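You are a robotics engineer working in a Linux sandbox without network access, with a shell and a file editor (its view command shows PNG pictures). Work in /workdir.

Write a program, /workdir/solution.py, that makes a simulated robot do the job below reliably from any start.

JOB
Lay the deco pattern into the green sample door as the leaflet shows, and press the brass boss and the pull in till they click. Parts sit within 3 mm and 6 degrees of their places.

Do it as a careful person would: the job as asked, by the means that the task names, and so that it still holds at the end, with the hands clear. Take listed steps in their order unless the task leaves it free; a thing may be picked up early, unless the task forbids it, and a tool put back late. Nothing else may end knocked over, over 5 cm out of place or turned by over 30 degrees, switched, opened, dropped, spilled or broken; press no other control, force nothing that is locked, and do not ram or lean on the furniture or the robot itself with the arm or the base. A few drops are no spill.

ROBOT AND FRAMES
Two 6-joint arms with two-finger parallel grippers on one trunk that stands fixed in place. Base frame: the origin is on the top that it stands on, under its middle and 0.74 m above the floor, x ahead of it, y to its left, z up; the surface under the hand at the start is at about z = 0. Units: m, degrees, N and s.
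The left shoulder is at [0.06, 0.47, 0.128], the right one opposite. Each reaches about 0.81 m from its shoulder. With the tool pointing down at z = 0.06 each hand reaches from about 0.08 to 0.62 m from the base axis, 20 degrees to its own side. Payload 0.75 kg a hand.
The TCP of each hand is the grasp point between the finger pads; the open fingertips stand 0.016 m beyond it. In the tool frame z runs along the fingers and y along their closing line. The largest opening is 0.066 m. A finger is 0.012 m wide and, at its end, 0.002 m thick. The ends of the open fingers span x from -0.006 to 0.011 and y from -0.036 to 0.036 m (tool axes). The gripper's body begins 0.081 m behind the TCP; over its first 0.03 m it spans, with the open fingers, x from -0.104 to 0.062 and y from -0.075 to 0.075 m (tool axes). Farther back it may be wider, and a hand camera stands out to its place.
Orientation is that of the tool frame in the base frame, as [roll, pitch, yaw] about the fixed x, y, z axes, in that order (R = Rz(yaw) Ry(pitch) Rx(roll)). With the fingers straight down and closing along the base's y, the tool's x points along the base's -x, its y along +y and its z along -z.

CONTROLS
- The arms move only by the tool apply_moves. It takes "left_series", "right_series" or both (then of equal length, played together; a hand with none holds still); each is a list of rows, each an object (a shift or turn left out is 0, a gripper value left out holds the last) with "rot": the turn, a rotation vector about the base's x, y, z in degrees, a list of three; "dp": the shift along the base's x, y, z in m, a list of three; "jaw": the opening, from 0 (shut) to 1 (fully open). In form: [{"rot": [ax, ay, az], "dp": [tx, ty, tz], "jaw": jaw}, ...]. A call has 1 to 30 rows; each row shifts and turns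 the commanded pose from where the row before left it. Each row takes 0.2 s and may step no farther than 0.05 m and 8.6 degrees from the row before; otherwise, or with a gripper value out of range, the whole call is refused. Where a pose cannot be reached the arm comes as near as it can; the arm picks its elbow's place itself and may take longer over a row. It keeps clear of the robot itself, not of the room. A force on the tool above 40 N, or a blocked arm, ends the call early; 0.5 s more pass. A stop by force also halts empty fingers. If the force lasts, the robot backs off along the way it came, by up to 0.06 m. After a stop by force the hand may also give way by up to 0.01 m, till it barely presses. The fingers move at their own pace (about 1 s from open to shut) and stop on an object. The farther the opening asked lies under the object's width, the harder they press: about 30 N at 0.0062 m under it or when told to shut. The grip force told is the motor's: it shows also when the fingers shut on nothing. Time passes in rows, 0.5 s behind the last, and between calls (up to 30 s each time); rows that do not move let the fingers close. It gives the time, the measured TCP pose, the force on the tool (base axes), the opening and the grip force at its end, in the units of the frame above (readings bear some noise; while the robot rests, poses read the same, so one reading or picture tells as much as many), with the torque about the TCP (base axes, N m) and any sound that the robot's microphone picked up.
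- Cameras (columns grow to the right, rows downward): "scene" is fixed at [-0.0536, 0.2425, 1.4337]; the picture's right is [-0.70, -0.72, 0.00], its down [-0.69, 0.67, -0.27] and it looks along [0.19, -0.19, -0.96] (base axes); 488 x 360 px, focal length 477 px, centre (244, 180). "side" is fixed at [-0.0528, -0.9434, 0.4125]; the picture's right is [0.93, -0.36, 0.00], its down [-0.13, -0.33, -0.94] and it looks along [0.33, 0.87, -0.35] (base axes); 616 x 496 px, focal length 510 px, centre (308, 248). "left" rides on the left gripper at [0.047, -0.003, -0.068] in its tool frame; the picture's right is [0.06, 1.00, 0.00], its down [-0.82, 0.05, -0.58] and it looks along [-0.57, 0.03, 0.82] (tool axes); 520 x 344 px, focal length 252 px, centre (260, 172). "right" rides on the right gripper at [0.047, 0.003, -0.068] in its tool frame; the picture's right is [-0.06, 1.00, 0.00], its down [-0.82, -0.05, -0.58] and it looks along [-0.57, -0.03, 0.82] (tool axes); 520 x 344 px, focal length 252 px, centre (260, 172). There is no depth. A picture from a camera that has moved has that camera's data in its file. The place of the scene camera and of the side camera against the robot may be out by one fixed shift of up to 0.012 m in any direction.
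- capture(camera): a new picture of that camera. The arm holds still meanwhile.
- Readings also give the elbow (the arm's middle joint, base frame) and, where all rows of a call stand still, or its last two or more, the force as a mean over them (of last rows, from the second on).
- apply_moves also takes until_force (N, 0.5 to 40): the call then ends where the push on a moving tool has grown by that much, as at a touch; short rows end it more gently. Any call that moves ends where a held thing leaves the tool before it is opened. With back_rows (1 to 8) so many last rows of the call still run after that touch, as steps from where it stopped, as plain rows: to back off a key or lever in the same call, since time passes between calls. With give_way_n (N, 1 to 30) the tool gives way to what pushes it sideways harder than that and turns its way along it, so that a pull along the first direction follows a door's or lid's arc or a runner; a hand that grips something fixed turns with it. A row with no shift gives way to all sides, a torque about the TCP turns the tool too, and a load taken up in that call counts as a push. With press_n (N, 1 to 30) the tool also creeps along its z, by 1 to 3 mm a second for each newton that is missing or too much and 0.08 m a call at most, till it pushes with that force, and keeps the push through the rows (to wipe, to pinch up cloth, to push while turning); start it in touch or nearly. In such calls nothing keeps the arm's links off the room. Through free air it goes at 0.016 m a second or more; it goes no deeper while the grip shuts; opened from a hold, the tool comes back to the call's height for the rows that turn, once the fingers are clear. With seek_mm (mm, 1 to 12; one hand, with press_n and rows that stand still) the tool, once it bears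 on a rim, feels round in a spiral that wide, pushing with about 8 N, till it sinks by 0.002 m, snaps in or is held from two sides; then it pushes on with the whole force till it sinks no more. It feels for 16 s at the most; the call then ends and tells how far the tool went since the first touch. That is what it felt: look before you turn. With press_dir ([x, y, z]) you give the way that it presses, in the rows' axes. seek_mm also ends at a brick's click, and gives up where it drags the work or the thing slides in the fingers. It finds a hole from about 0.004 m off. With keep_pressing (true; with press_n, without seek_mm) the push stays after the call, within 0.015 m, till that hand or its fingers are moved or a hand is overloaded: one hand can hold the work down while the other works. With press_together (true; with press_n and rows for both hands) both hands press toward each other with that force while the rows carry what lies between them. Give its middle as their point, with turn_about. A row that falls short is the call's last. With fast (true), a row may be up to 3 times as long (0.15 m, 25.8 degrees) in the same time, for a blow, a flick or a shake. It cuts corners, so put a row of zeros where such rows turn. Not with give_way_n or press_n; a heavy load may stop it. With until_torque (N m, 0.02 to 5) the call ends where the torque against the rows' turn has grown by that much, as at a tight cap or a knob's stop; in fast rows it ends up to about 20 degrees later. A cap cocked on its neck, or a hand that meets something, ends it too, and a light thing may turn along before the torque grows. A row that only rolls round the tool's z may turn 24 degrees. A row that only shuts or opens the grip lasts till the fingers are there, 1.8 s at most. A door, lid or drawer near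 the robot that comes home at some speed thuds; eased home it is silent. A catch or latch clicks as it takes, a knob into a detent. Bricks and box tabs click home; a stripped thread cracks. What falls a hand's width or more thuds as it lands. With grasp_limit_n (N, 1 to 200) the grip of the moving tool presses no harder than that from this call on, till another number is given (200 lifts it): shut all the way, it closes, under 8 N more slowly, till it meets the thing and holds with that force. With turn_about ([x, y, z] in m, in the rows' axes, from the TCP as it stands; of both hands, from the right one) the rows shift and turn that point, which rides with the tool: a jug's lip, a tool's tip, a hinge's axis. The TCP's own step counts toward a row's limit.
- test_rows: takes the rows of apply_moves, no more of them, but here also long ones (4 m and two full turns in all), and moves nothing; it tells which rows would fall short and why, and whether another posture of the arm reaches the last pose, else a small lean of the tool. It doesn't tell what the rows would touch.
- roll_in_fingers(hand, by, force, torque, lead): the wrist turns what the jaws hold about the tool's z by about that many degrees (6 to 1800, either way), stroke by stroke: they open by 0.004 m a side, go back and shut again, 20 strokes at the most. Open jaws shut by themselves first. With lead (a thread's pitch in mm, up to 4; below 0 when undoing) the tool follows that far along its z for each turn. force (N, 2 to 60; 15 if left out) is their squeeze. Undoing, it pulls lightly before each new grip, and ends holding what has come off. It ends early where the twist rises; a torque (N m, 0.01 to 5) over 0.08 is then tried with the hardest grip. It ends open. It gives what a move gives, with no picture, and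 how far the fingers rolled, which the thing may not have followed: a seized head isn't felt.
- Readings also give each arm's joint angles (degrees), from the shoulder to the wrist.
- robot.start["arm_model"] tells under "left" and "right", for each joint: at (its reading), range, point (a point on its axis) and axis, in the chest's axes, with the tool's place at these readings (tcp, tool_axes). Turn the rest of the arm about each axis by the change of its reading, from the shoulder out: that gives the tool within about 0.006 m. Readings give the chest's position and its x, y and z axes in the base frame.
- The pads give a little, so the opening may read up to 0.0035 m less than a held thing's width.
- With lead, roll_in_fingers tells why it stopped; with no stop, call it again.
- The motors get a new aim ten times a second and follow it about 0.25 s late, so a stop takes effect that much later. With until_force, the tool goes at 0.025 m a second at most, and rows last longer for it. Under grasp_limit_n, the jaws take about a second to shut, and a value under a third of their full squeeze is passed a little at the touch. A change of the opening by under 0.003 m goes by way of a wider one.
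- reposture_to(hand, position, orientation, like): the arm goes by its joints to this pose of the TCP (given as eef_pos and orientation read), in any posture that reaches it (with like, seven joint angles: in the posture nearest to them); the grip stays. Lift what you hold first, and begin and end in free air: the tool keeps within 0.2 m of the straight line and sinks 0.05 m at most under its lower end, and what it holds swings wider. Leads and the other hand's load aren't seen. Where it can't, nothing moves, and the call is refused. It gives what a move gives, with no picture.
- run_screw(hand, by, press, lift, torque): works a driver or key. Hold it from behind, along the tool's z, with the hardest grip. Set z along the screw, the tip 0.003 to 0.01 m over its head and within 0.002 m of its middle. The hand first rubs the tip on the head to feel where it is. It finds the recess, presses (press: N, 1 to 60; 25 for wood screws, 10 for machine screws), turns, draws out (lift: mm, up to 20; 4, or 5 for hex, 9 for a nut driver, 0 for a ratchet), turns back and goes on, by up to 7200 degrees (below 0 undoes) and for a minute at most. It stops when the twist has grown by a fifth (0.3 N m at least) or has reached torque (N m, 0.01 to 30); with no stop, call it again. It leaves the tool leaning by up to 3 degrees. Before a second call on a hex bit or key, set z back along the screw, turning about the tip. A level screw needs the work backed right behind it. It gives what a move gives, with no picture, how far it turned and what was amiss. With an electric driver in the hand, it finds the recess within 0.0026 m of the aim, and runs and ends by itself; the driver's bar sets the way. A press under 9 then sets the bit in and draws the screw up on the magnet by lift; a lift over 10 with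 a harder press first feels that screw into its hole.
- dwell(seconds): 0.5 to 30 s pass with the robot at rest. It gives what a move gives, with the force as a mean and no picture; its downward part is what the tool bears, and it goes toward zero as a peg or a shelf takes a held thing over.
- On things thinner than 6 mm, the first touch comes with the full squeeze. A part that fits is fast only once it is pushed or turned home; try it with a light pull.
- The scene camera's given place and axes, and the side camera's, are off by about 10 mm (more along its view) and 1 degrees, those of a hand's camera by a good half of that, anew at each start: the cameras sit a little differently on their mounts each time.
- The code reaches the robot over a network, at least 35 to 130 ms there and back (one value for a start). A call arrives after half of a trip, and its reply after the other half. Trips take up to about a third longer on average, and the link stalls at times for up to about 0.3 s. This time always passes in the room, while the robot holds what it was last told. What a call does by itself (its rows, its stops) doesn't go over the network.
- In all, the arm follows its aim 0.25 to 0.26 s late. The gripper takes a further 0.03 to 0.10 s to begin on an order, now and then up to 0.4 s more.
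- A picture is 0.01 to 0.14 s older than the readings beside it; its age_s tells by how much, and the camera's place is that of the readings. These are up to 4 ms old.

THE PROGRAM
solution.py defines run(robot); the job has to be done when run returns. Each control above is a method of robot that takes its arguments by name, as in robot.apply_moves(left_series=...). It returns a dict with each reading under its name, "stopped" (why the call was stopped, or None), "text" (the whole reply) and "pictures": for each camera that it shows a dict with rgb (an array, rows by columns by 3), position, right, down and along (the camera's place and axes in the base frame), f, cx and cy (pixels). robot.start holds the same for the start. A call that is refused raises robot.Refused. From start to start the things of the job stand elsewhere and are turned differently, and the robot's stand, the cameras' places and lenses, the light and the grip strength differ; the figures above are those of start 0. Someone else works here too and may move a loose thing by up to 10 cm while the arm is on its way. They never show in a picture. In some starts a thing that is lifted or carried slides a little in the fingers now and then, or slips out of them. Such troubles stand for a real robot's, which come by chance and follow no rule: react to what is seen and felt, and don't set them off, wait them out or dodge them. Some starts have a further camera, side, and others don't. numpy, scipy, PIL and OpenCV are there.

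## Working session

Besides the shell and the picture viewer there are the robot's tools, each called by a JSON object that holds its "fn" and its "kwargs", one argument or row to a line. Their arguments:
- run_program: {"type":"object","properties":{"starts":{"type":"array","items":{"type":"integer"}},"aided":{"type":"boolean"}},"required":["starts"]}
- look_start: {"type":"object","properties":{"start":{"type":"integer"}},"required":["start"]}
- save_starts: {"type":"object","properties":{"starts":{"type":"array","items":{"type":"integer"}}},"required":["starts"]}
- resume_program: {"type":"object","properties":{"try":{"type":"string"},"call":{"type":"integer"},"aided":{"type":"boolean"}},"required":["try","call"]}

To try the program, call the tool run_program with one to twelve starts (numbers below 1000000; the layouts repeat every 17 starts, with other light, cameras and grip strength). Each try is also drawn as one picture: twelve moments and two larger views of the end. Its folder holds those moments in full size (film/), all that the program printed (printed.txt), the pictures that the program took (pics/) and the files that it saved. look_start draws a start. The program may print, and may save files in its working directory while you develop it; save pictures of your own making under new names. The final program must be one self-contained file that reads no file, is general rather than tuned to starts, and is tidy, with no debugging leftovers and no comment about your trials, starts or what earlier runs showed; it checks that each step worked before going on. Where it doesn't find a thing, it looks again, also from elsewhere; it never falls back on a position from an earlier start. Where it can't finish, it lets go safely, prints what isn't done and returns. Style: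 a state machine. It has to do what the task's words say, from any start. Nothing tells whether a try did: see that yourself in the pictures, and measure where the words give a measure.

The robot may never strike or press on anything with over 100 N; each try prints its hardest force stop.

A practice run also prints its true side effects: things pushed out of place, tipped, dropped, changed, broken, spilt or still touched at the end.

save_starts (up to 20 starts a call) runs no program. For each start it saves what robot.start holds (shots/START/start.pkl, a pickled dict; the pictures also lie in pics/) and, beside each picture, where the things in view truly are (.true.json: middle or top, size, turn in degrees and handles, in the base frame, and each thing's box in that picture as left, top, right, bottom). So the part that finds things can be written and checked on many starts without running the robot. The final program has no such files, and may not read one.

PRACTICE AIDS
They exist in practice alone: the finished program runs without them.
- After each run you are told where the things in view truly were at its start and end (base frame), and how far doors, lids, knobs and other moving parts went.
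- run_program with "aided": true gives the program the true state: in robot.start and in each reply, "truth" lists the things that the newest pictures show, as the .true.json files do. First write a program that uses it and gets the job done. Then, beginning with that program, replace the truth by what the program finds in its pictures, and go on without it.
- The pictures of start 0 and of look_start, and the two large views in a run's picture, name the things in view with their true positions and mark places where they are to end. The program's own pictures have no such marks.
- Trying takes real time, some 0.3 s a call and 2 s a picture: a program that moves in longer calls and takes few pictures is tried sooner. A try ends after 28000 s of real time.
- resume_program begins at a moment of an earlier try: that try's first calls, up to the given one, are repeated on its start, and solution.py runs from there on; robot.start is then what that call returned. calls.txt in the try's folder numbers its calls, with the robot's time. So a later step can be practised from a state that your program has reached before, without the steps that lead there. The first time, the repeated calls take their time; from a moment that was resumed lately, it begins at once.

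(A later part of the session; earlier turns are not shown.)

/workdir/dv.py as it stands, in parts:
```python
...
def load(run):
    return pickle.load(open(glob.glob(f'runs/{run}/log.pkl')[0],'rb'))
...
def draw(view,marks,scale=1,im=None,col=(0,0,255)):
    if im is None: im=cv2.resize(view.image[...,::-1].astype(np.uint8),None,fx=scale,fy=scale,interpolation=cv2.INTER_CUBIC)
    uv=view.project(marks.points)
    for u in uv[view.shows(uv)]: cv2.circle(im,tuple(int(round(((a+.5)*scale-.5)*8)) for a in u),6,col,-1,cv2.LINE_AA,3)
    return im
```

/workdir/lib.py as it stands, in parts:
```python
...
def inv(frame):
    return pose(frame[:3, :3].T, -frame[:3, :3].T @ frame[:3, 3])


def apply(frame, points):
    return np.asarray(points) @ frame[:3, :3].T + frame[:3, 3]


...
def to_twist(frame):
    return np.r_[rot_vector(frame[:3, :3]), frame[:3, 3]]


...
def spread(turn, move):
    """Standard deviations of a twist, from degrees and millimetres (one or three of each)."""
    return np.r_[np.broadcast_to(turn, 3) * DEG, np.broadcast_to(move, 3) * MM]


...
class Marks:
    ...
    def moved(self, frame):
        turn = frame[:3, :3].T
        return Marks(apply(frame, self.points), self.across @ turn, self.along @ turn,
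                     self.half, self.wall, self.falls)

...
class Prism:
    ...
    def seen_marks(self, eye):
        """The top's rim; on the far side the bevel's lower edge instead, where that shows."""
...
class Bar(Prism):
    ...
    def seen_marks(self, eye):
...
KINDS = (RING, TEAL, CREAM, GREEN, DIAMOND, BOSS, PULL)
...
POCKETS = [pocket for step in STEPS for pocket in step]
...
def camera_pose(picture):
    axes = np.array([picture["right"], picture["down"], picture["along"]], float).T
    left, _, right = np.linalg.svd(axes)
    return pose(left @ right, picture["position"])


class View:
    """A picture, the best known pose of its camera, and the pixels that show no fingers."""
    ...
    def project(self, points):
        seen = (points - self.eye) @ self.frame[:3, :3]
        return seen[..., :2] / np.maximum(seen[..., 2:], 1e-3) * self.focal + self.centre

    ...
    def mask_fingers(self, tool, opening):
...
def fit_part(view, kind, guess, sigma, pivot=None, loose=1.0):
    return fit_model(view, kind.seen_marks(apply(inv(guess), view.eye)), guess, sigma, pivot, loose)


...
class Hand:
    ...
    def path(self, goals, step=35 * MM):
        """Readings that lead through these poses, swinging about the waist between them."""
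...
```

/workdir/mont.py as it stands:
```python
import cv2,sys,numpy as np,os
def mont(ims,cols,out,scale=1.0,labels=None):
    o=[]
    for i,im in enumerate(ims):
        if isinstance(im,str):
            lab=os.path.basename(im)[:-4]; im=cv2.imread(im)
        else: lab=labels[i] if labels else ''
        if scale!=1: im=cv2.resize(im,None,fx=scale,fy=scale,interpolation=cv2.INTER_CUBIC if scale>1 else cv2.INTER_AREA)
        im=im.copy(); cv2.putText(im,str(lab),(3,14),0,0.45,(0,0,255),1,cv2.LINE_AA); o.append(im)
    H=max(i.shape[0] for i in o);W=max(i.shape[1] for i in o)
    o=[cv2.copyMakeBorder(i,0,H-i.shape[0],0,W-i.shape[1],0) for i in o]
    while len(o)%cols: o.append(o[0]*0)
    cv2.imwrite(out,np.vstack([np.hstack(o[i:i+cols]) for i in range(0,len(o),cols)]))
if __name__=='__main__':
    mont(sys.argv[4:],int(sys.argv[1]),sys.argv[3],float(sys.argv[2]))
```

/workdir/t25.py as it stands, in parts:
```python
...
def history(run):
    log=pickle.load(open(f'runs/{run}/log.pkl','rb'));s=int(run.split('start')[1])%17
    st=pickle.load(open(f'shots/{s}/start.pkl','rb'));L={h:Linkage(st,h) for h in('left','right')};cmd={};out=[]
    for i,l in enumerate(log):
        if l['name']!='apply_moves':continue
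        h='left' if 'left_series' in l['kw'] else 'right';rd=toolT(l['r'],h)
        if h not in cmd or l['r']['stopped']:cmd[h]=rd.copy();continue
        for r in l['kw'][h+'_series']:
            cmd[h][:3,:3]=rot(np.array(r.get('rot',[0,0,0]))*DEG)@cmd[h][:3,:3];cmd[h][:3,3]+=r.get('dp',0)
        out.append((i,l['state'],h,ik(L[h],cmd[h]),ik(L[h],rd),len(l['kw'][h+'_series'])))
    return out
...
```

```bash
cd /workdir && sed -i "s/if h not in cmd or l\['r'\]\['stopped'\]:/if h not in cmd or l['r']['stopped'] or l['state'] in('carry','approach'):/" t25.py && python t25.py | cut -c1-150; grep -A12 "=====.*orange diamond (right)" runs/009_start0/notes.txt | head -13 | cut -c1-150;  grep -A12 "=====.*tab pull" runs/009_start0/notes.txt | head -13 | cut -c1-150
```

```text
187 insert left 10 cmd [-71.7   54.78  45.54   8.72  77.81 124.39] lag [-0.5   0.14  0.19  0.14  0.68 -0.5 ]
189 insert left 10 cmd [-72.19  53.8   47.84   9.1   75.91 124.21] lag [-0.26 -0.14  0.7   0.05  0.11 -0.16]
191 insert left 10 cmd [-72.04  53.    49.34   9.27  74.34 124.25] lag [-0.43  0.08  0.32 -0.07  0.46 -0.21]
193 insert left 8 cmd [-72.15  52.67  50.07   8.81  73.61 123.57] lag [-0.37 -0.01  0.39  0.02  0.54 -0.03]
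195 insert left 9 cmd [-72.06  52.3   50.65   9.07  73.07 124.37] lag [-0.46  0.19  0.16 -0.14  0.44 -0.42]
197 insert left 9 cmd [-72.13  52.34  50.73   8.86  72.62 123.94] lag [-0.32  0.43 -0.37  0.07  0.63 -0.02]
199 insert left 9 cmd [-71.97  52.33  50.63   9.07  72.41 124.31] lag [-0.45  0.21  0.08  0.1   0.54 -0.52]
201 insert left 9 cmd [-72.05  52.24  50.87   8.68  72.6  123.3 ] lag [-0.36  0.3  -0.04 -0.05  0.69 -0.23]
203 insert left 9 cmd [-72.03  52.21  50.97   8.98  72.4  124.08] lag [-0.54 -0.1   0.61  0.    0.34 -0.48]
205 insert left 9 cmd [-72.13  51.94  51.38   8.84  72.32 124.01] lag [-0.31  0.19 -0.04 -0.14  0.76 -0.06]
207 insert left 9 cmd [-71.93  51.97  51.22   8.59  72.32 123.57] lag [-0.38 -0.29  0.16  0.05  0.65 -0.09]
209 insert left 9 cmd [-71.99  51.59  51.23   8.91  72.27 124.25] lag [-0.43 -0.27  0.55  0.1  -0.04 -0.32]
211 insert left 9 cmd [-72.    51.73  51.36   8.69  72.05 123.64] lag [-0.46  0.11 -0.07 -0.01  0.75 -0.32]
213 insert left 9 cmd [-72.08  51.91  51.17   8.61  72.29 123.42] lag [-0.23 -0.25  0.73 -0.08 -0.03 -0.1 ]
215 insert left 9 cmd [-71.87  51.74  51.59   8.85  71.89 124.31] lag [-0.59  0.    0.37  0.35  0.44 -0.57]
217 insert left 9 cmd [-72.12  51.83  51.54   8.82  72.07 123.4 ] lag [-0.5   0.01  0.28  0.33  0.4  -0.44]
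219 insert left 10 cmd [-72.12  51.82  51.43   9.17  72.   123.99] lag [-0.57 -0.28  0.58  0.31  0.2  -0.31]
221 insert left 9 cmd [-72.15  51.7   51.49   8.9   72.08 123.58] lag [-0.47 -0.18  0.26  0.27  0.07 -0.35]
223 insert left 9 cmd [-72.09  51.73  51.25   9.16  71.81 124.05] lag [-0.37  0.07  0.11  0.15  0.53 -0.05]
225 insert left 9 cmd [-71.95  51.86  51.32   8.85  72.15 123.89] lag [-0.5  -0.17  0.55  0.38  0.03 -0.36]
227 insert left 9 cmd [-72.03  51.83  51.35   8.87  72.08 123.54] lag [-0.26 -0.04  0.5  -0.05  0.3  -0.07]
229 insert left 9 cmd [-71.87  51.9   51.42   8.68  72.22 123.77] lag [-0.27 -0.35  1.04 -0.08  0.06 -0.08]
===== right orange diamond -> orange diamond (right) cost 1.3 at [ 354. -500.    0.] lean 0 sway 0 polar [ 0.91  0.31  0.11 -0.37]
[approach] call 760 t=1159 cpu=152
   ! 761 None ['stops so far: 2']
   ! 762 None ['stops so far: 2']
   ! 763 None ['stops so far: 2']
  p335 loose q 0.91 tool-aim [ -0.16  -1.02   0.1   12.78  -0.71 -90.  ] z -1.1
[grasp] call 764 t=1170 cpu=153
   ! 765 None ['stops so far: 2']
  p336 loose q 0.91 tool-aim [ -0.24  -0.61  -0.21  -0.41   1.42 -29.6 ] z -1.1
   ! 767 None ['stops so far: 2']
  p337 loose q 0.89 tool-aim [-0.08 -0.16 -0.07  0.87  0.29  3.09] z -0.5
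   ! 769 None ['stops so far: 2']
  p338 loose q 0.91 tool-aim [ -1.     0.9    0.05   3.92   2.14 -22.03] z -1.2
===== right brass tab pull -> brass tab pull (far edge) cost 0.8 at [472. -70.   0.] lean -10 sway 0 polar [0.77 0.42 0.11 0.81]
[approach] call 805 t=1216 cpu=155
   ! 806 None ['stops so far: 2']
  p354 loose q 0.80 tool-aim [ -0.8    0.72   1.25  13.01   2.8  -76.67] z 2.2
[grasp] call 807 t=1220 cpu=156
   ! 808 None ['stops so far: 2']
  p355 loose q 0.79 tool-aim [ -0.69  -0.38   0.52  -1.27  -0.22 -33.45] z 3.3
   ! 810 None ['stops so far: 2']
  p356 loose q 0.75 tool-aim [ 0.19  0.06 -0.26  0.15  0.35  4.09] z 2.3
   ! 812 None ['stops so far: 2']
  p357 loose q 0.79 tool-aim [  1.53   0.85  -0.26   0.87  -3.91 -10.83] z 3.5
   ! 814 None ['stops so far: 2']
  p358 loose q 0.75 tool-aim [-0.73 -0.46 -0.18 -2.55  2.06 -9.37] z 3.1
```

```bash
cd /workdir && ls runs/009_start0/pics | head -8; ls runs/009_start0/pics | wc -l; du -sh runs; df -h /workdir | tail -1; cat > rp.py <<'E'
import os;os.environ['OMP_NUM_THREADS']='1'
from dv import *
from lib import *
np.set_printoptions(precision=2,suppress=True,linewidth=170)
NAME={k.name:k for k in KINDS};PK={p.name:p for p in POCKETS}
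def tw(T): return (to_twist(T)/spread(1,1)).round(2)
_c={}
def caps(run):
    if run not in _c:
        log=pickle.load(open(f'runs/{run}/log.pkl','rb'));_c[run]={l['n']:l for l in log if l['name']=='capture'}
        fs=sorted(f for f in glob.glob(f'runs/{run}/pics/*.png') if not os.path.basename(f).startswith('000_'))
        fs.sort(key=lambda f:int(os.path.basename(f).split('_')[0]))
        for n,f in enumerate(fs,1):
            if n in _c[run]:_c[run][n]['file']=f
    return _c[run]
def view(run,n):
    l=caps(run)[n];pic=dict(l['pic'],rgb=cv2.imread(l['file'])[...,::-1])
    v=View(pic,l.get('frame',camera_pose(pic)))
    if 'tool' in l:v.mask_fingers(l['tool'],l['opening'])
    return v,l
def crop(im,c,w,h,scale):
    x,y=int(c[0]*scale-w/2),int(c[1]*scale-h/2);x=min(max(x,0),im.shape[1]-w);y=min(max(y,0),im.shape[0]-h);return im[y:y+h,x:x+w]
def part_marks(v,k,F): return k.seen_marks(apply(inv(F),v.eye)).moved(F)
E
cat > t26.py <<'E'
from rp import *
ims=[]
for run,n in(('009_start0',42),('009_start0',43),('009_start0',46),('009_start0',61),('009_start3',39),('009_start3',41)):
    v,l=view(run,n);k=NAME[l['plan']['kind']]
    G=l['tool']@l['held'] if l['held'] is not None else l['plan']['frame'] if l['state']!='release' else l['door']@inv(l['roomdoor'])@l['plan']['goal']
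    f=fit_part(v,k,G,spread([.5,.5,1.5],[2,2,1.5]));print(n,l['state'],f.quality)
    ims.append(crop(draw(v,part_marks(v,k,f.frame),3),v.project(apply(f.frame,[0,0,.015])),400,400,3))
mont(ims,3,'v/a.png')
E
python t26.py
```

```text
000_left.json
000_left.png
000_right.json
000_right.png
000_scene.json
000_scene.png
000_side.json
000_side.png
778
954M	runs
/dev/vda        252G  2.6G   79G   4% /
42 grasp 0.624923301845
43 grasp 0.6636373054902437
46 insert 0.6846142972366503
61 release 0.7018884462216243
39 insert 0.6913716508674117
41 insert 0.6655982760373691
```

View /workdir/v/a.png

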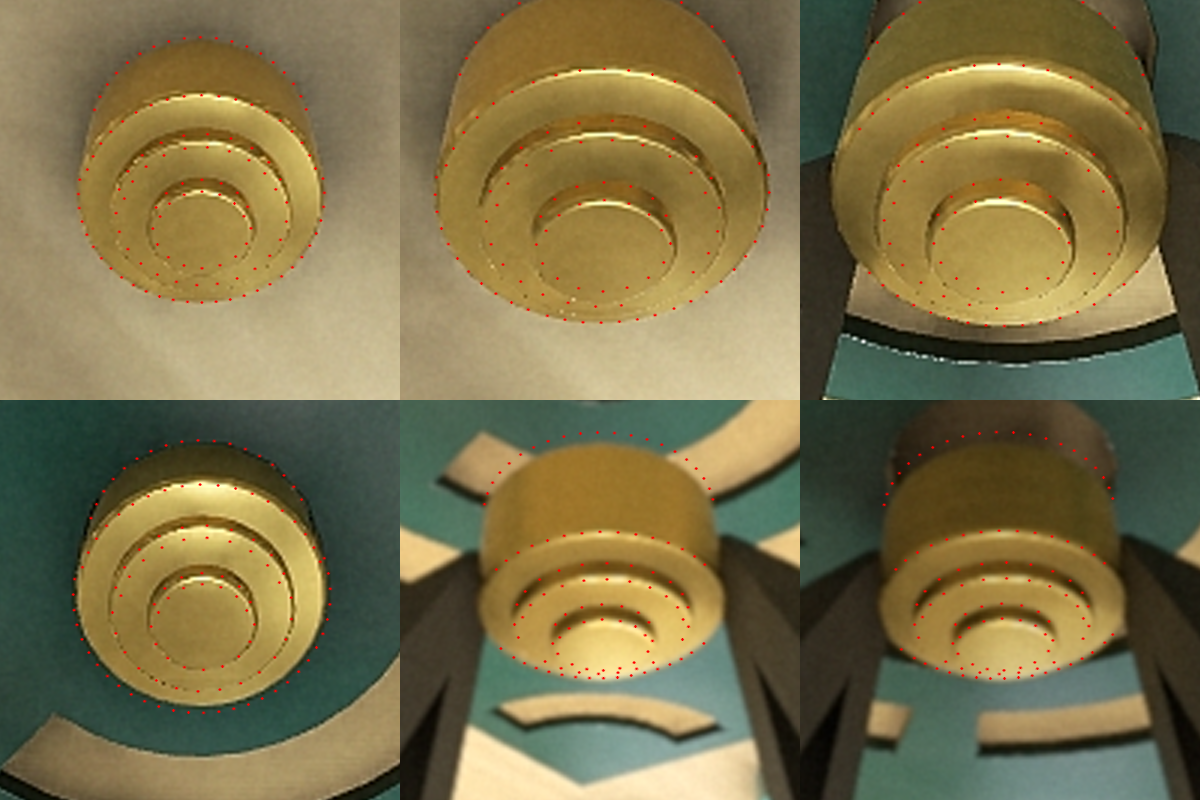

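```bash
cd /workdir && ls && wc -l src/*.py && cat src/10_head.py src/20_shapes.py
```

```text
build.sh
cal0.pkl
cals.pkl
dev
door0.pkl
dv.py
fake.py
finger0.pkl
fitdoor.py
fitfinger.py
lib.py
mk.sh
mont.py
o.txt
pics
rp.py
runs
shots
solution.py
src
start0
summ.py
t1.py
t10.py
t11.py
t12.py
t13.py
t14.py
t15.py
t16.py
t17.py
t18.py
t19.py
t2.py
t20.py
t21.py
t22.py
t23.py
t24.py
t25.py
t26.py
t3.py
t4.py
t5.py
t6.py
t7.py
t8.py
t9.py
v
  104 src/10_head.py
  307 src/20_shapes.py
  212 src/30_vision.py
   69 src/35_search.py
  114 src/36_parts.py
  142 src/40_kin.py
  113 src/50_hand.py
  165 src/55_room.py
  428 src/60_job.py
 1654 total
"""Lay the deco pattern into the sample door and press the boss and the pull home.

The arms' readings are only roughly true, so all fine work goes by the hand cameras:
outline models of the fingers, the door and the parts are fitted to their pictures.
A state machine (class Job) takes the parts in the order of the leaflet.

Units are metres, radians and newtons. A pose is a 4 x 4 matrix. A twist is a rotation
vector followed by a shift.
"""
import re
from collections import Counter, namedtuple
from copy import copy
from itertools import product

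import cv2
import numpy as np
from scipy.ndimage import gaussian_filter1d, maximum_filter1d
from scipy.optimize import linear_sum_assignment
from scipy.spatial.transform import Rotation

cv2.setNumThreads(1)

MM = 0.001
DEG = np.pi / 180
UP = np.array([0.0, 0.0, 1.0])
DOWN = np.diag([-1.0, 1.0, -1.0])  # the tool's axes with the fingers straight down


# ---------------------------------------------------------------------------- poses

def rot(vector):
    return cv2.Rodrigues(np.array(vector, float))[0]


def rot_z(angle):
    return rot([0, 0, angle])


def rot_vector(matrix):
    return Rotation.from_matrix(matrix).as_rotvec()


def pose(rotation=np.eye(3), position=(0, 0, 0)):
    result = np.eye(4)
    result[:3, :3], result[:3, 3] = rotation, position
    return result


def shift(x=0.0, y=0.0, z=0.0):
    return pose(position=(x, y, z))


def flat_pose(x, y, yaw, z=0.0):
    return pose(rot_z(yaw), (x, y, z))


def inv(frame):
    return pose(frame[:3, :3].T, -frame[:3, :3].T @ frame[:3, 3])


def apply(frame, points):
    return np.asarray(points) @ frame[:3, :3].T + frame[:3, 3]


def from_twist(twist):
    return pose(rot(twist[:3]), twist[3:])


def to_twist(frame):
    return np.r_[rot_vector(frame[:3, :3]), frame[:3, 3]]


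def yaw_of(frame):
    return np.arctan2(frame[1, 0], frame[0, 0])


def tilt_of(frame):
    return np.arccos(min(abs(frame[2, 2]), 1.0))


def levelled(frame, z=0.0):
    return flat_pose(frame[0, 3], frame[1, 3], yaw_of(frame), z)


def wrap(angle):
    return (angle + np.pi) % (2 * np.pi) - np.pi


def norm(vectors):
    return np.linalg.norm(vectors, axis=-1)


def unit(vectors):
    return vectors / np.maximum(norm(vectors), 1e-12)[..., None]


def angle_between(one, other):
    return np.arccos((one * other).sum(-1).clip(-1, 1))


def spread(turn, move):
    """Standard deviations of a twist, from degrees and millimetres (one or three of each)."""
    return np.r_[np.broadcast_to(turn, 3) * DEG, np.broadcast_to(move, 3) * MM]


# --------------------------------------------------------------------------- shapes

def arc_line(radius, half_angle, facets, middle):
    """Corners of a faceted arc, anticlockwise, whose centre lies at (0, -middle)."""
    angles = np.linspace(-half_angle, half_angle, facets + 1)
    return np.c_[-radius * np.sin(angles), radius * np.cos(angles) - middle]


def circle(radius, facets=24):
    angles = np.arange(facets) * 2 * np.pi / facets
    return radius * np.c_[np.cos(angles), np.sin(angles)]


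def rectangle(length, width):
    return np.array([[1, -1], [1, 1], [-1, 1], [-1, -1]]) * [length / 2, width / 2]


def rhombus(length, width):
    return np.array([[1, 0], [0, 1], [-1, 0], [0, -1]]) * [length / 2, width / 2]


def widened(outline, margin):
    along = unit(np.roll(outline, -1, 0) - outline)
    after = np.c_[along[:, 1], -along[:, 0]]
    before = np.roll(after, 1, 0)
    return outline + margin * (before + after) / (1 + (before * after).sum(1))[:, None]


def trace(corners, z, step, closed=True):
    """Points spaced along an anticlockwise outline, and its outward normals there."""
    ends = np.roll(corners, -1, 0) if closed else corners[1:]
    points, normals = [], []
    for start, end in zip(corners, ends):
        count = max(1, round(norm(end - start) / step))
        along = unit(end - start)
        for share in (np.arange(count) + 0.5) / count:
            points.append([*(start + share * (end - start)), z])
            normals.append([along[1], -along[0], 0.0])
    return np.array(points), np.array(normals)


class Marks:
    """Model points on edges and lines that a camera can see.

    Each has its line's direction and a direction across it. `half` is half the width of a
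    thin line (0 for an edge), `wall` the height of the wall below a top rim (minus that,
    at the wall's foot), and `falls` tells that the picture gets darker across the edge.
    """

    FIELDS = ("points", "along", "across", "half", "wall", "falls")

    def __init__(self, points, across, along=None, half=0.0, wall=0.0, falls=False):
        self.points, self.across = points, across
        self.along = np.cross(UP, across) if along is None else along
        self.half, self.wall, self.falls = (
            np.broadcast_to(value, len(points)) for value in (half, wall, falls))

    def __len__(self):
        return len(self.points)

    def __getitem__(self, chosen):
        return Marks(**{name: getattr(self, name)[chosen] for name in self.FIELDS})

    def moved(self, frame):
        turn = frame[:3, :3].T
        return Marks(apply(frame, self.points), self.across @ turn, self.along @ turn,
                     self.half, self.wall, self.falls)

    @classmethod
    def joined(cls, several):
        return cls(**{name: np.concatenate([getattr(marks, name) for marks in several])
                      for name in cls.FIELDS})


class Prism:
    """An upright solid with an outline, and a map of the distance from that outline."""

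    CELL = 0.25 * MM

    def __init__(self, outline, low, high, step, bevel=0.0):
        self.outline, self.low, self.high = outline, low, high
        self.corner = outline.min(0) - 40 * MM
        columns, rows = ((np.ptp(outline, axis=0) + 80 * MM) / self.CELL).astype(int)
        solid = np.zeros((rows, columns), np.uint8)
        cells = np.round((outline - self.corner) / self.CELL * 16).astype(np.int32)
        cv2.fillPoly(solid, [cells], 1, shift=4)
        self.distances = self.CELL * (cv2.distanceTransform(1 - solid, cv2.DIST_L2, 5)
                                      - cv2.distanceTransform(solid, cv2.DIST_L2, 5) + 0.5)
        self.rim = Marks(*trace(widened(outline, -bevel), high, step), wall=high - low)
        self.shoulder = Marks(*trace(outline, high - bevel, step), wall=high - low)
        self.foot = Marks(*trace(outline, low + bevel, 1.5 * step), wall=low - high)
        self.bevel = bevel

    def seen_marks(self, eye):
        """The top's rim; on the far side the bevel's lower edge instead, where that shows."""
        def facing(marks, slope=0.0):
            return ((eye - marks.points) * (marks.across + slope * UP)).sum(1) > 0

        rim, shoulder = self.rim, self.shoulder
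        return Marks.joined([rim[facing(rim) | ~facing(rim, 1.0)],
                             shoulder[facing(shoulder, 1.0) & ~facing(shoulder)],
                             self.foot[facing(self.foot)]])

    def distance(self, points):
        """How far points lie outside the outline; it levels off beyond 40 mm."""
        cells = np.round((points[..., :2] - self.corner) / self.CELL).astype(int)
        rows, columns = self.distances.shape
        return self.distances[cells[..., 1].clip(0, rows - 1), cells[..., 0].clip(0, columns - 1)]

    def hides(self, points, eye, margin):
        low = np.clip((self.low - points[:, 2]) / (eye[2] - points[:, 2]), 0, 1)
        high = np.clip((self.high - 0.2 * MM - points[:, 2]) / (eye[2] - points[:, 2]), 0, 1)
        shares = low[:, None] + (high - low)[:, None] * np.linspace(0, 1, 7)
        rays = points[:, None] + shares[..., None] * (eye - points)[:, None]
        return (high > low) & (self.distance(rays).min(1) < margin)


class Bar(Prism):
    """A round bar that lies along x."""

    def __init__(self, length, radius, top):
        super().__init__(rectangle(length, 2 * radius), top - 1.3 * radius, top, 2 * MM)
        self.length, self.radius = length, radius

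    def seen_marks(self, eye):
        axis = (self.high - self.radius) * UP
        toward = np.arctan2(eye[2] - axis[2], eye[1])
        marks = []
        for side in (1, -1):
            angles = toward + side * np.array([88, 50, 15]) * DEG
            out = np.c_[0 * angles, np.cos(angles), np.sin(angles)]
            flank = np.outer(np.linspace(-0.46, 0.46, 20), [self.length, 0, 0])
            marks.append(Marks(axis + self.radius * out[0] + flank, np.tile(out[0], (20, 1)),
                               np.tile([1.0, 0, 0], (20, 1))))
            for end in (0.5, -0.5):
                marks.append(Marks(axis + self.radius * out + [end * self.length, 0, 0],
                                   np.tile([np.sign(end), 0, 0], (3, 1)), np.cross([1, 0, 0], out)))
        return Marks.joined(marks)


PART_HEIGHT = 17 * MM
INLAY_HEIGHT = 17.25 * MM
LEANS = np.array([0, 10, -10, 20, -20, 28, -28, 35, -35]) * DEG
SWAYS = np.array([0, 8, -8, 15, -15]) * DEG

# Corners of a finger's outline in the tool frame, with y counted from its gripping face:
# up the camera's side, both corners of the tip, up the far side.
FINGER = np.array([[12.93, 14.23, -14], [7.14, 0.12, 16], [-2.88, -0.12, 15.08],
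                   [-13.71, 2.92, -14.92]]) * MM
TIP = np.array([2.1, 0.0, 16.0]) * MM  # midway between the fingertips
WIDEST = 66 * MM


class Kind:
    """One sort of part. Its frame lies in its underside, with x along its length.

    `tints` bounds how much redder and yellower than the table it looks. `places` lists where
    the fingertips may take it, as (x, y, z, yaw, cost), and `width` is its thickness there.
    `turns` tells in how many ways it fits its pocket, and is 0 for a round part.
    """

    def __init__(self, name, tints, prisms, places, width, lines=(), turns=1, clicks=False):
        self.name, self.tints, self.prisms, self.lines = name, tints, prisms, lines
        self.width, self.turns, self.clicks = width, turns, clicks
        self.outline = prisms[0].outline
        self.height = prisms[-1].high
        self.radius = max(norm(prism.outline).max() for prism in prisms)
        self.symmetries = np.array([flat_pose(0, 0, 2 * np.pi * way / (turns or 12))
                                    for way in range(turns or 12)])
        # A hold is a pose of the tool in the part's frame, leaning about the closing line.
        self.holds = np.array([
            pose(rot_z(yaw) @ rot([0, lean, 0]) @ DOWN, (x, y, z + 4 * MM * abs(lean))) @ shift(*-TIP)
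            for (x, y, z, yaw, _), lean in product(places, LEANS)])
        self.hold_costs = np.array([place[-1] + lean ** 2 * (4 if lean > 0 else 7)
                                    for place, lean in product(places, LEANS)])
        # To fetch it the tool may also sway sideways: the shutting fingers set the part straight.
        self.fetches = np.array([[
            pose(rot(sway * np.cross(UP, hold[:3, 1])), apply(hold, TIP)) @ shift(*-apply(hold, TIP)) @ hold
            for sway in SWAYS] for hold in self.holds])

    def distance(self, points):
        return self.prisms[0].distance(points)

    def hides(self, points, eye, margin):
        return np.any([prism.hides(points, eye, margin) for prism in self.prisms], axis=0)

    def seen_marks(self, eye):
        marks = list(self.lines)
        for prism in self.prisms:
            own = prism.seen_marks(eye)
            hidden = [other.hides(own.points, eye, -0.6 * MM) for other in self.prisms
                      if other is not prism or not isinstance(prism, Bar)]
            marks.append(own[~np.any(hidden, axis=0)])
        return Marks.joined(marks)


def inlay_marks(line):
    """A thin line on a part's top, and its two square ends."""
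    marks = [Marks(*trace(line, INLAY_HEIGHT, 2.5 * MM, False), half=0.75 * MM)]
    for end, before in ((line[0], line[1]), (line[-1], line[-2])):
        out = np.r_[unit(end - before), 0.0]
        row = np.outer(np.linspace(-0.3, 0.3, 5) * MM, np.cross(UP, out))
        marks.append(Marks(np.r_[end, INLAY_HEIGHT] + row, np.tile(out, (5, 1))))
    return marks


def arc_kind(name, tints, inner, outer, half_angle, facets, inlay_facets, grip_angles):
    """An arc is taken off its middle, so that the camera sees the nearer end."""
    middle = (inner + outer) / 2
    outline = np.vstack([arc_line(outer, half_angle, facets, middle),
                         arc_line(inner, half_angle, facets, middle)[::-1]])
    lines = []
    for radius in (middle - 3.5 * MM, middle + 3.6 * MM):
        lines += inlay_marks(arc_line(radius, half_angle - 3 * MM / radius, inlay_facets, middle))
    places = [(-middle * np.sin(side * angle), middle * (np.cos(angle) - 1), 9.5 * MM,
               side * angle + np.pi * (side < 0), 2.0 * rank)
              for rank, angle in enumerate(np.array(grip_angles) * DEG) for side in (1, -1)]
    kind = Kind(name, tints, [Prism(outline, 0, PART_HEIGHT, 2.5 * MM, 0.9 * MM)], places,
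                outer - inner, lines)
    kind.middle = middle
    return kind


RING = arc_kind("gold half ring", [(-0.03, 0.14), (0.08, 1)],
                35 * MM, 53 * MM, 77 * DEG, 14, 13, (16.5, 38.5))
TEAL = arc_kind("long teal arc", [(-2, -0.105), (-1, 0.05)],
                72 * MM, 94 * MM, 38.5 * DEG, 7, 7, (11, 22))
CREAM = arc_kind("long cream arc", [(-0.105, 0.01), (-1, 0.02)],
                 72 * MM, 94 * MM, 38.5 * DEG, 7, 7, (11, 22))
GREEN = arc_kind("short green arc", [(-2, -0.06), (-1, 0.2)],
                 40 * MM, 60 * MM, 44 * DEG, 8, 7, (5.5, 27.5))
DIAMOND = Kind("orange diamond", [(0.04, 1), (-0.15, 0.35)],
               [Prism(rhombus(54.4 * MM, 32.2 * MM), 0, PART_HEIGHT, 2 * MM)],
               [(0, 0, 9.5 * MM, yaw * DEG, 0) for yaw in (30.6, -30.6, 149.4, -149.4)], 27.7 * MM,
               [Marks(*trace(rhombus(23.6 * MM, 14.1 * MM), INLAY_HEIGHT, 1.5 * MM))], turns=2)
BOSS = Kind("round brass boss", [(-0.03, 0.2), (0.12, 1)],
            [Prism(circle(16.5 * MM, 48), 0, 17 * MM, 2 * MM, 0.6 * MM),
             Prism(circle(11.4 * MM), 17 * MM, 19.6 * MM, 2 * MM, 0.8 * MM),
             Prism(circle(6.5 * MM, 16), 19.6 * MM, 22 * MM, 2 * MM, 0.6 * MM)],
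            [(0, 0, 10 * MM, yaw * DEG, 0) for yaw in range(0, 360, 30)], 33 * MM,
            turns=0, clicks=True)
PULL = Kind("brass tab pull", [(-0.03, 0.3), (0.12, 1)],
            [Prism(rectangle(34 * MM, 14 * MM), 0, 3.8 * MM, 1.5 * MM),
             Prism(rectangle(34 * MM, 4.2 * MM), 3.8 * MM, 24 * MM, 2 * MM),
             Bar(33.5 * MM, 2.9 * MM, 29 * MM)],
            [(0, 0, 12 * MM, yaw, 0) for yaw in (0, np.pi)], 5 * MM, turns=2, clicks=True)
KINDS = (RING, TEAL, CREAM, GREEN, DIAMOND, BOSS, PULL)

DOOR_OUTLINE = rectangle(250 * MM, 340 * MM)
DOOR_TOP = 21 * MM
POCKET_FLOOR = 16.8 * MM
CLEARANCE = 0.7 * MM


class Pocket:
    """A part's place in the door's frame: x away from the robot, origin on the table."""

    def __init__(self, kind, where, x, y, yaw):
        self.kind, self.name = kind, f"{kind.name} ({where})"
        self.seat = flat_pose(x, y, yaw, POCKET_FLOOR)
        points, normals = trace(widened(kind.outline, CLEARANCE), 0.0, 3 * MM)
        self.floor = Marks(points, normals, falls=True).moved(self.seat)

    def seen_marks(self, eye):
        """The outline of the pale floor: its own edge, or the rim where that hides it."""
        floor = self.floor
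        behind_rim = ((eye - floor.points) * floor.across).sum(1) > 0
        points = floor.points + np.outer(behind_rim, UP * (DOOR_TOP - POCKET_FLOOR))
        return Marks(points, floor.across, falls=True)


def arc_pocket(kind, where, direction, x=0.0, y=0.0):
    angle = direction * DEG
    return Pocket(kind, where, x + kind.middle * np.cos(angle), y + kind.middle * np.sin(angle),
                  angle - np.pi / 2)


# The pattern, step by step as the leaflet numbers it.
STEPS = (
    [Pocket(BOSS, "middle", 0, 0, 0)],
    [arc_pocket(RING, "left", 90), arc_pocket(RING, "right", -90)],
    [arc_pocket(TEAL, "far", 0), arc_pocket(TEAL, "near", 180)],
    [arc_pocket(CREAM, "left", 90), arc_pocket(CREAM, "right", -90)],
    [arc_pocket(GREEN, "far left", -135, 113 * MM, 158 * MM),
     arc_pocket(GREEN, "far right", 135, 113 * MM, -158 * MM),
     arc_pocket(GREEN, "near left", -45, -113 * MM, 158 * MM),
     arc_pocket(GREEN, "near right", 45, -113 * MM, -158 * MM)],
    [Pocket(DIAMOND, "left", 0, 135 * MM, 0), Pocket(DIAMOND, "right", 0, -135 * MM, 0)],
    [Pocket(PULL, "far edge", 113.4 * MM, -52 * MM, np.pi / 2)],
)
POCKETS = [pocket for step in STEPS for pocket in step]
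DOOR_SLAB = Prism(DOOR_OUTLINE, 2 * MM, DOOR_TOP, 6 * MM)
LEAFLET_WIDTH, LEAFLET_HEIGHT, LEAFLET_LEAN = 0.42, 0.27, 27 * DEG


def finger_marks(opening):
    marks = []
    for side, (first, count) in product((1, -1), ((0, 24), (1, 10), (2, 24))):
        corners = (FINGER + [0, opening / 2, 0]) * [1, side, 1]
        start, end = corners[first], corners[first + 1]
        points = start + np.linspace(0.08, 0.92, count)[:, None] * (end - start)
        across = np.tile([-0.3 * (first == 0), side, 0.0], (count, 1))
        across = across if first else np.tile([-1.0, 0.0, -0.3], (count, 1))
        marks.append(Marks(points, across, np.tile(unit(end - start), (count, 1)), falls=True))
    return Marks.joined(marks)
```

```bash
cd /workdir && cat src/30_vision.py src/35_search.py
```

```text
# --------------------------------------------------------------------------- vision

def camera_pose(picture):
    axes = np.array([picture["right"], picture["down"], picture["along"]], float).T
    left, _, right = np.linalg.svd(axes)
    return pose(left @ right, picture["position"])


class View:
    """A picture, the best known pose of its camera, and the pixels that show no fingers."""

    def __init__(self, picture, frame):
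        self.image = np.asarray(picture["rgb"], np.float32)
        self.frame = frame
        self.focal = picture["f"]
        self.centre = np.array([picture["cx"], picture["cy"]]) - 0.5
        self.clear = np.zeros(self.image.shape[:2], np.uint8)
        self.clear[2:-2, 2:-2] = 1

    @property
    def eye(self):
        return self.frame[:3, 3]

    def project(self, points):
        seen = (points - self.eye) @ self.frame[:3, :3]
        return seen[..., :2] / np.maximum(seen[..., 2:], 1e-3) * self.focal + self.centre

    def colours(self, pixels):
        return cv2.remap(self.image, pixels.astype(np.float32), None, cv2.INTER_LINEAR,
                         borderMode=cv2.BORDER_REPLICATE)

    def shows(self, pixels):
        rows, columns = self.clear.shape
        cells = np.round(pixels).astype(int)
        return self.clear[cells[..., 1].clip(0, rows - 1), cells[..., 0].clip(0, columns - 1)] > 0

    def mask_fingers(self, tool, opening):
        covered = np.zeros_like(self.clear)
        for side in (1, -1):
            corners = self.project(apply(tool, (FINGER + [0, opening / 2, 0]) * [1, side, 1]))
            near, far = (corners[tip] + 900 * unit(corners[up] - corners[tip])
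                         for up, tip in ((0, 1), (3, 2)))
            outline = np.array([near, corners[1], corners[2], far, (near + far) - corners[1]])
            cv2.fillPoly(covered, [np.round(outline).astype(np.int32)], 1)
        self.clear[cv2.dilate(covered, np.ones((7, 7), np.uint8)) > 0] = 0

    def without(self, kind, frame):
        """The same view, with a part masked out."""
        covered = np.zeros_like(self.clear)
        for prism in kind.prisms:
            for z in np.linspace(prism.low, prism.high, 12):
                corners = self.project(apply(frame, np.insert(prism.outline, 2, z, axis=1)))
                cv2.fillPoly(covered, [np.round(corners).astype(np.int32)], 1)
        view = copy(self)
        view.clear = self.clear * (cv2.dilate(covered, np.ones((9, 9), np.uint8)) == 0)
        return view


class Probe:
    """How edge-like the picture is along the normals of projected marks."""

    STEP = 0.5  # pixels between samples

    def __init__(self, view, marks, reach):
        pixels = view.project(marks.points)
        along = unit(view.project(marks.points + 0.1 * MM * marks.along) - pixels)
        across = (view.project(marks.points + 0.1 * MM * marks.across) - pixels) / (0.1 * MM)
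        normals = np.c_[along[:, 1], -along[:, 0]]
        scale = (across * normals).sum(1)
        self.view, self.marks, self.pixels = view, marks, pixels
        self.normals = normals * np.sign(scale)[:, None]
        self.offsets = np.arange(-reach - 5, reach + 5 + self.STEP / 2, self.STEP)
        rays = pixels[:, None] + self.offsets[:, None] * self.normals[:, None]
        colours = view.colours(rays)
        slopes = gaussian_filter1d(colours, 1.4, axis=1, order=1) / self.STEP
        sharp = slopes - gaussian_filter1d(slopes, 7.0, axis=1)
        contrast = norm(sharp) / np.sqrt(3)
        contrast[marks.falls] = np.maximum(-slopes[marks.falls, :, 0], 0)
        lines = marks.half > 0
        if lines.any():
            half = np.maximum(marks.half[lines] * abs(scale[lines]), 1.0) / self.STEP
            index = np.arange(len(self.offsets)) + np.zeros((len(half), 1), int)
            sides = [np.take_along_axis(
                slopes[lines], (index + sign * np.round(half).astype(int)[:, None]).clip(
                    0, len(self.offsets) - 1)[..., None], 1) for sign in (-1, 1)]
            contrast[lines] = np.sqrt(np.maximum(-(sides[0] * sides[1]).mean(2), 0))
        self.contrast = contrast * view.shows(rays)
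        level = gaussian_filter1d(colours.mean(2), 6.0, axis=1)
        faint = np.where(marks.falls, 2.5, 1.0)[:, None] * (1.0 + 0.014 * level)
        crests = self.contrast >= maximum_filter1d(self.contrast, 5, axis=1)
        self.strength = crests * self.contrast ** 2 / (self.contrast ** 2 + faint ** 2)
        foot = view.project(marks.points - np.outer(marks.wall, UP)) - pixels
        facing = ((view.eye - marks.points) * marks.across).sum(1) > 0
        wall = abs((foot * self.normals).sum(1)) * facing
        self.noise = np.where((wall > 0.3) & (wall < 3), 0.6 + 0.5 * wall, 0.5)
        self.noise = np.where(lines, 0.35, self.noise) * np.where(marks.wall < 0, 1.5, 1.0)

    def jacobian(self, pivot):
        """Pixels that each mark moves along its normal, for a twist in the pivot's frame."""
        axes = pivot[:3, :3]
        arms = self.marks.points - pivot[:3, 3]
        motions = [np.cross(axis, arms) for axis in axes.T] + list(axes.T)
        return np.stack([((self.view.project(self.marks.points + 1e-5 * motion) - self.pixels)
                          * self.normals).sum(1) / 1e-5 for motion in motions], axis=1)

    def softened(self, blur):
        """For each offset, the strength of the best edge nearby, fading over `blur` pixels."""
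        result = self.strength.copy()
        for steps in range(1, min(int(2.5 * blur / self.STEP), len(self.offsets) - 1) + 1):
            faded = self.strength * np.exp(-0.5 * (steps * self.STEP / blur) ** 2)
            np.maximum(result[:, steps:], faded[:, :-steps], out=result[:, steps:])
            np.maximum(result[:, :-steps], faded[:, steps:], out=result[:, :-steps])
        return result

    def support(self, offsets, table):
        index = ((offsets - self.offsets[0]) / self.STEP + 0.5).astype(np.int32)
        return table[np.arange(len(table)), index.clip(0, len(self.offsets) - 1)]

    def nearest(self, blur):
        """For each mark, the offset and the strength of the best edge nearby."""
        rows = np.arange(len(self.strength))
        faded = self.strength * np.exp(-0.5 * (self.offsets / blur) ** 2)
        best = faded[:, 1:-1].argmax(1) + 1
        before, peak, after = (self.contrast[rows, best + k] for k in (-1, 0, 1))
        fine = 0.5 * (before - after) / np.minimum(before - 2 * peak + after, -1e-6)
        return self.offsets[best] + self.STEP * fine.clip(-0.5, 0.5), faded[rows, best]


# quality: the share of the marks in view that lie on edges; sigma: what doubt remains.
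Fit = namedtuple("Fit", "frame quality count information sigma")


def fit_model(view, model, guess, sigma, pivot=None, loose=1.0):
    """Fit the pose of a model (its marks) to a picture.

    `sigma` is the doubt in the guess, as a twist in the frame `pivot`. A swarm of trial poses
    finds the right edges within `loose` times that doubt, and least squares settle on them.
    """
    pivot = guess if pivot is None else pivot
    hung = inv(pivot) @ guess

    def probe_at(twist, reach):
        marks = model.moved(pivot @ from_twist(twist) @ hung)
        marks = marks[view.shows(view.project(marks.points))]
        if len(marks) < 12:
            return None, None
        return Probe(view, marks, reach), pose(pivot[:3, :3], (pivot @ from_twist(twist))[:3, 3])

    lost = Fit(guess, 0.0, 0, np.zeros((6, 6)), sigma)
    random = np.random.default_rng(0)
    twist, wide = np.zeros(6), sigma * loose
    for scatter in (1.0, 0.3):
        probe, centre = probe_at(twist, 3)
        if probe is None:
            return lost
        jacobian = probe.jacobian(centre)
        swing = np.median(norm(jacobian * wide)) * scatter
        probe, _ = probe_at(twist, int(min(3.5 * swing + 3, 60)))
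        some = slice(None, None, 1 + len(jacobian) // 250)
        swarm = random.normal(size=(2000, 6)) * wide * scatter
        blur = max(swing / 3, 1.0)
        while True:
            support = probe.support((swarm @ jacobian[some].T).astype(np.float32),
                                    probe.softened(blur)[some]).mean(1)
            support -= 0.004 * (((twist + swarm) / wide) ** 2).sum(1)
            best = swarm[np.argsort(-support)[:40]]
            if blur < 0.9:
                break
            blur *= 0.65
            shape = np.linalg.cholesky(np.linalg.inv(
                jacobian.T @ jacobian / len(jacobian) / (0.7 * blur) ** 2
                + np.diag(4 / (wide * scatter) ** 2)))
            swarm = np.vstack([best, np.repeat(best, 20, 0) + random.normal(size=(800, 6)) @ shape.T])
        twist = twist + best[0]
    for blur in (2.0, 1.5, 1.0, 1.0):
        probe, centre = probe_at(twist, 2)
        if probe is None:
            return lost
        jacobian = probe.jacobian(centre)
        offsets, strength = probe.nearest(blur)
        step = np.zeros(6)
        for _ in range(4):
            misses = (offsets - jacobian @ step) / probe.noise
            weights = strength / probe.noise ** 2 / (1 + (misses / blur) ** 2) / 4
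            information = jacobian.T @ (weights[:, None] * jacobian)
            posterior = np.linalg.inv(information + np.diag(sigma ** -2.0))
            step = posterior @ (jacobian.T @ (weights * offsets) - twist / sigma ** 2)
        twist = twist + step
    return Fit(pivot @ from_twist(twist) @ hung, float(strength.mean()), len(strength),
               information, np.sqrt(np.diag(posterior)))


def fit_part(view, kind, guess, sigma, pivot=None, loose=1.0):
    return fit_model(view, kind.seen_marks(apply(inv(guess), view.eye)), guess, sigma, pivot, loose)


def door_marks(eye, seated):
    """The door's marks, given the parts in it as {pocket: pose in the door's frame}."""
    rim = DOOR_SLAB.rim
    marks = [rim[((eye - rim.points) * rim.across).sum(1) < 0]]
    marks += [pocket.seen_marks(eye) for pocket in POCKETS if pocket not in seated]
    for pocket, frame in seated.items():
        own = pocket.kind.seen_marks(apply(inv(frame), eye))
        marks.append(own[own.points[:, 2] > 5 * MM].moved(frame))
    owners = np.repeat([None] * (len(marks) - len(seated)) + list(seated), [len(m) for m in marks])
    marks = Marks.joined(marks)
    hidden = np.zeros(len(marks), bool)
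    for pocket, frame in seated.items():
        hidden |= (owners != pocket) & pocket.kind.hides(
            apply(inv(frame), marks.points), apply(inv(frame), eye), 1.5 * MM)
    return marks[~hidden]


class TopView:
    """A view laid flat onto a level plane: rows run along y and columns along x."""

    def __init__(self, view, z, low, high, cell):
        self.cell = cell
        xs, ys = np.meshgrid(np.arange(low[0], high[0], cell), np.arange(low[1], high[1], cell))
        self.points = np.dstack([xs, ys, np.full_like(xs, z)])
        pixels = view.project(self.points)
        self.valid = view.shows(pixels) & ((self.points - view.eye) @ view.frame[:3, 2] > 0.02)
        pixel_size = view.eye[2] / view.focal
        image = cv2.GaussianBlur(view.image, (0, 0), max(0.4 * cell / pixel_size, 0.3))
        self.image = cv2.remap(image, pixels.astype(np.float32), None, cv2.INTER_LINEAR,
                               borderMode=cv2.BORDER_REPLICATE)

    def keep(self, wanted):
        """Cut it down to the wanted cells."""
        self.valid &= wanted
        left, top, width, height = cv2.boundingRect(self.valid.astype(np.uint8))
        box = np.s_[top:top + height, left:left + width]
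        self.points, self.valid, self.image = self.points[box], self.valid[box], self.image[box]

    def patch(self, radius, yaw=0.0):
        """The points of a square template, in the frame of a thing turned by yaw."""
        count = int(radius / self.cell) + 1
        xs, ys = np.meshgrid(*[np.arange(-count, count + 1) * self.cell] * 2)
        return np.dstack([xs, ys, 0 * xs]) @ rot_z(yaw)

    def edges(self):
        """The direction of the edges as the cosine and sine of twice their angle."""
        slopes = [cv2.Sobel(np.log(self.image + 8), cv2.CV_32F, *order) / 8
                  for order in ((1, 0), (0, 1))]
        xx, yy, xy = ((slopes[a] * slopes[b]).mean(2) for a, b in ((0, 0), (1, 1), (0, 1)))
        return np.dstack([xx - yy, 2 * xy]) * (self.valid / (xx + yy + 0.025 ** 2))[..., None]

    def sweep(self, features, template, yaws, least, apart=30 * MM):
        """Level poses at which template(yaw) matches the features, the best first."""
        best = np.full(features.shape[:2], -np.inf, np.float32)
        best_yaw = np.zeros(best.shape)
        layers = cv2.split(features.astype(np.float32))
        for yaw in yaws:
            kernels = cv2.split(template(yaw).astype(np.float32))
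            score = sum(cv2.filter2D(layer, -1, kernel, borderType=cv2.BORDER_CONSTANT)
                        for layer, kernel in zip(layers, kernels))
            best_yaw[score > best] = yaw
            best = np.maximum(best, score)
        around = np.ones([int(apart / self.cell) | 1] * 2, np.uint8)
        summits = (best > least) & (best >= cv2.dilate(best, around))
        order = np.argsort(-best[summits])
        return [flat_pose(x, y, yaw) for (x, y, _), yaw
                in zip(self.points[summits][order], best_yaw[summits][order])]


def guess_door(view, low, high, yaws):
    """A rough pose of the door, from where the picture is green; None if it isn't in view."""
    top = TopView(view, DOOR_TOP, low, high, 4 * MM)
    red, green = top.image[..., 0], top.image[..., 1]
    greenness = np.clip(12 * ((green - red) / (green + red + 10) - 0.03), -1, 1) * top.valid

    def template(yaw):
        points = top.patch(0.25, yaw)
        outside = DOOR_SLAB.distance(points)
        kernel = 1.0 * (outside < 0) - 1.0 * ((outside > 0) & (outside < 25 * MM))
        for pocket in POCKETS:
            kernel[pocket.kind.distance(apply(inv(pocket.seat), points)) < CLEARANCE] = -2
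        return kernel / abs(kernel).sum()

    return next(iter(top.sweep(greenness, template, yaws, 0.02)), None)
```

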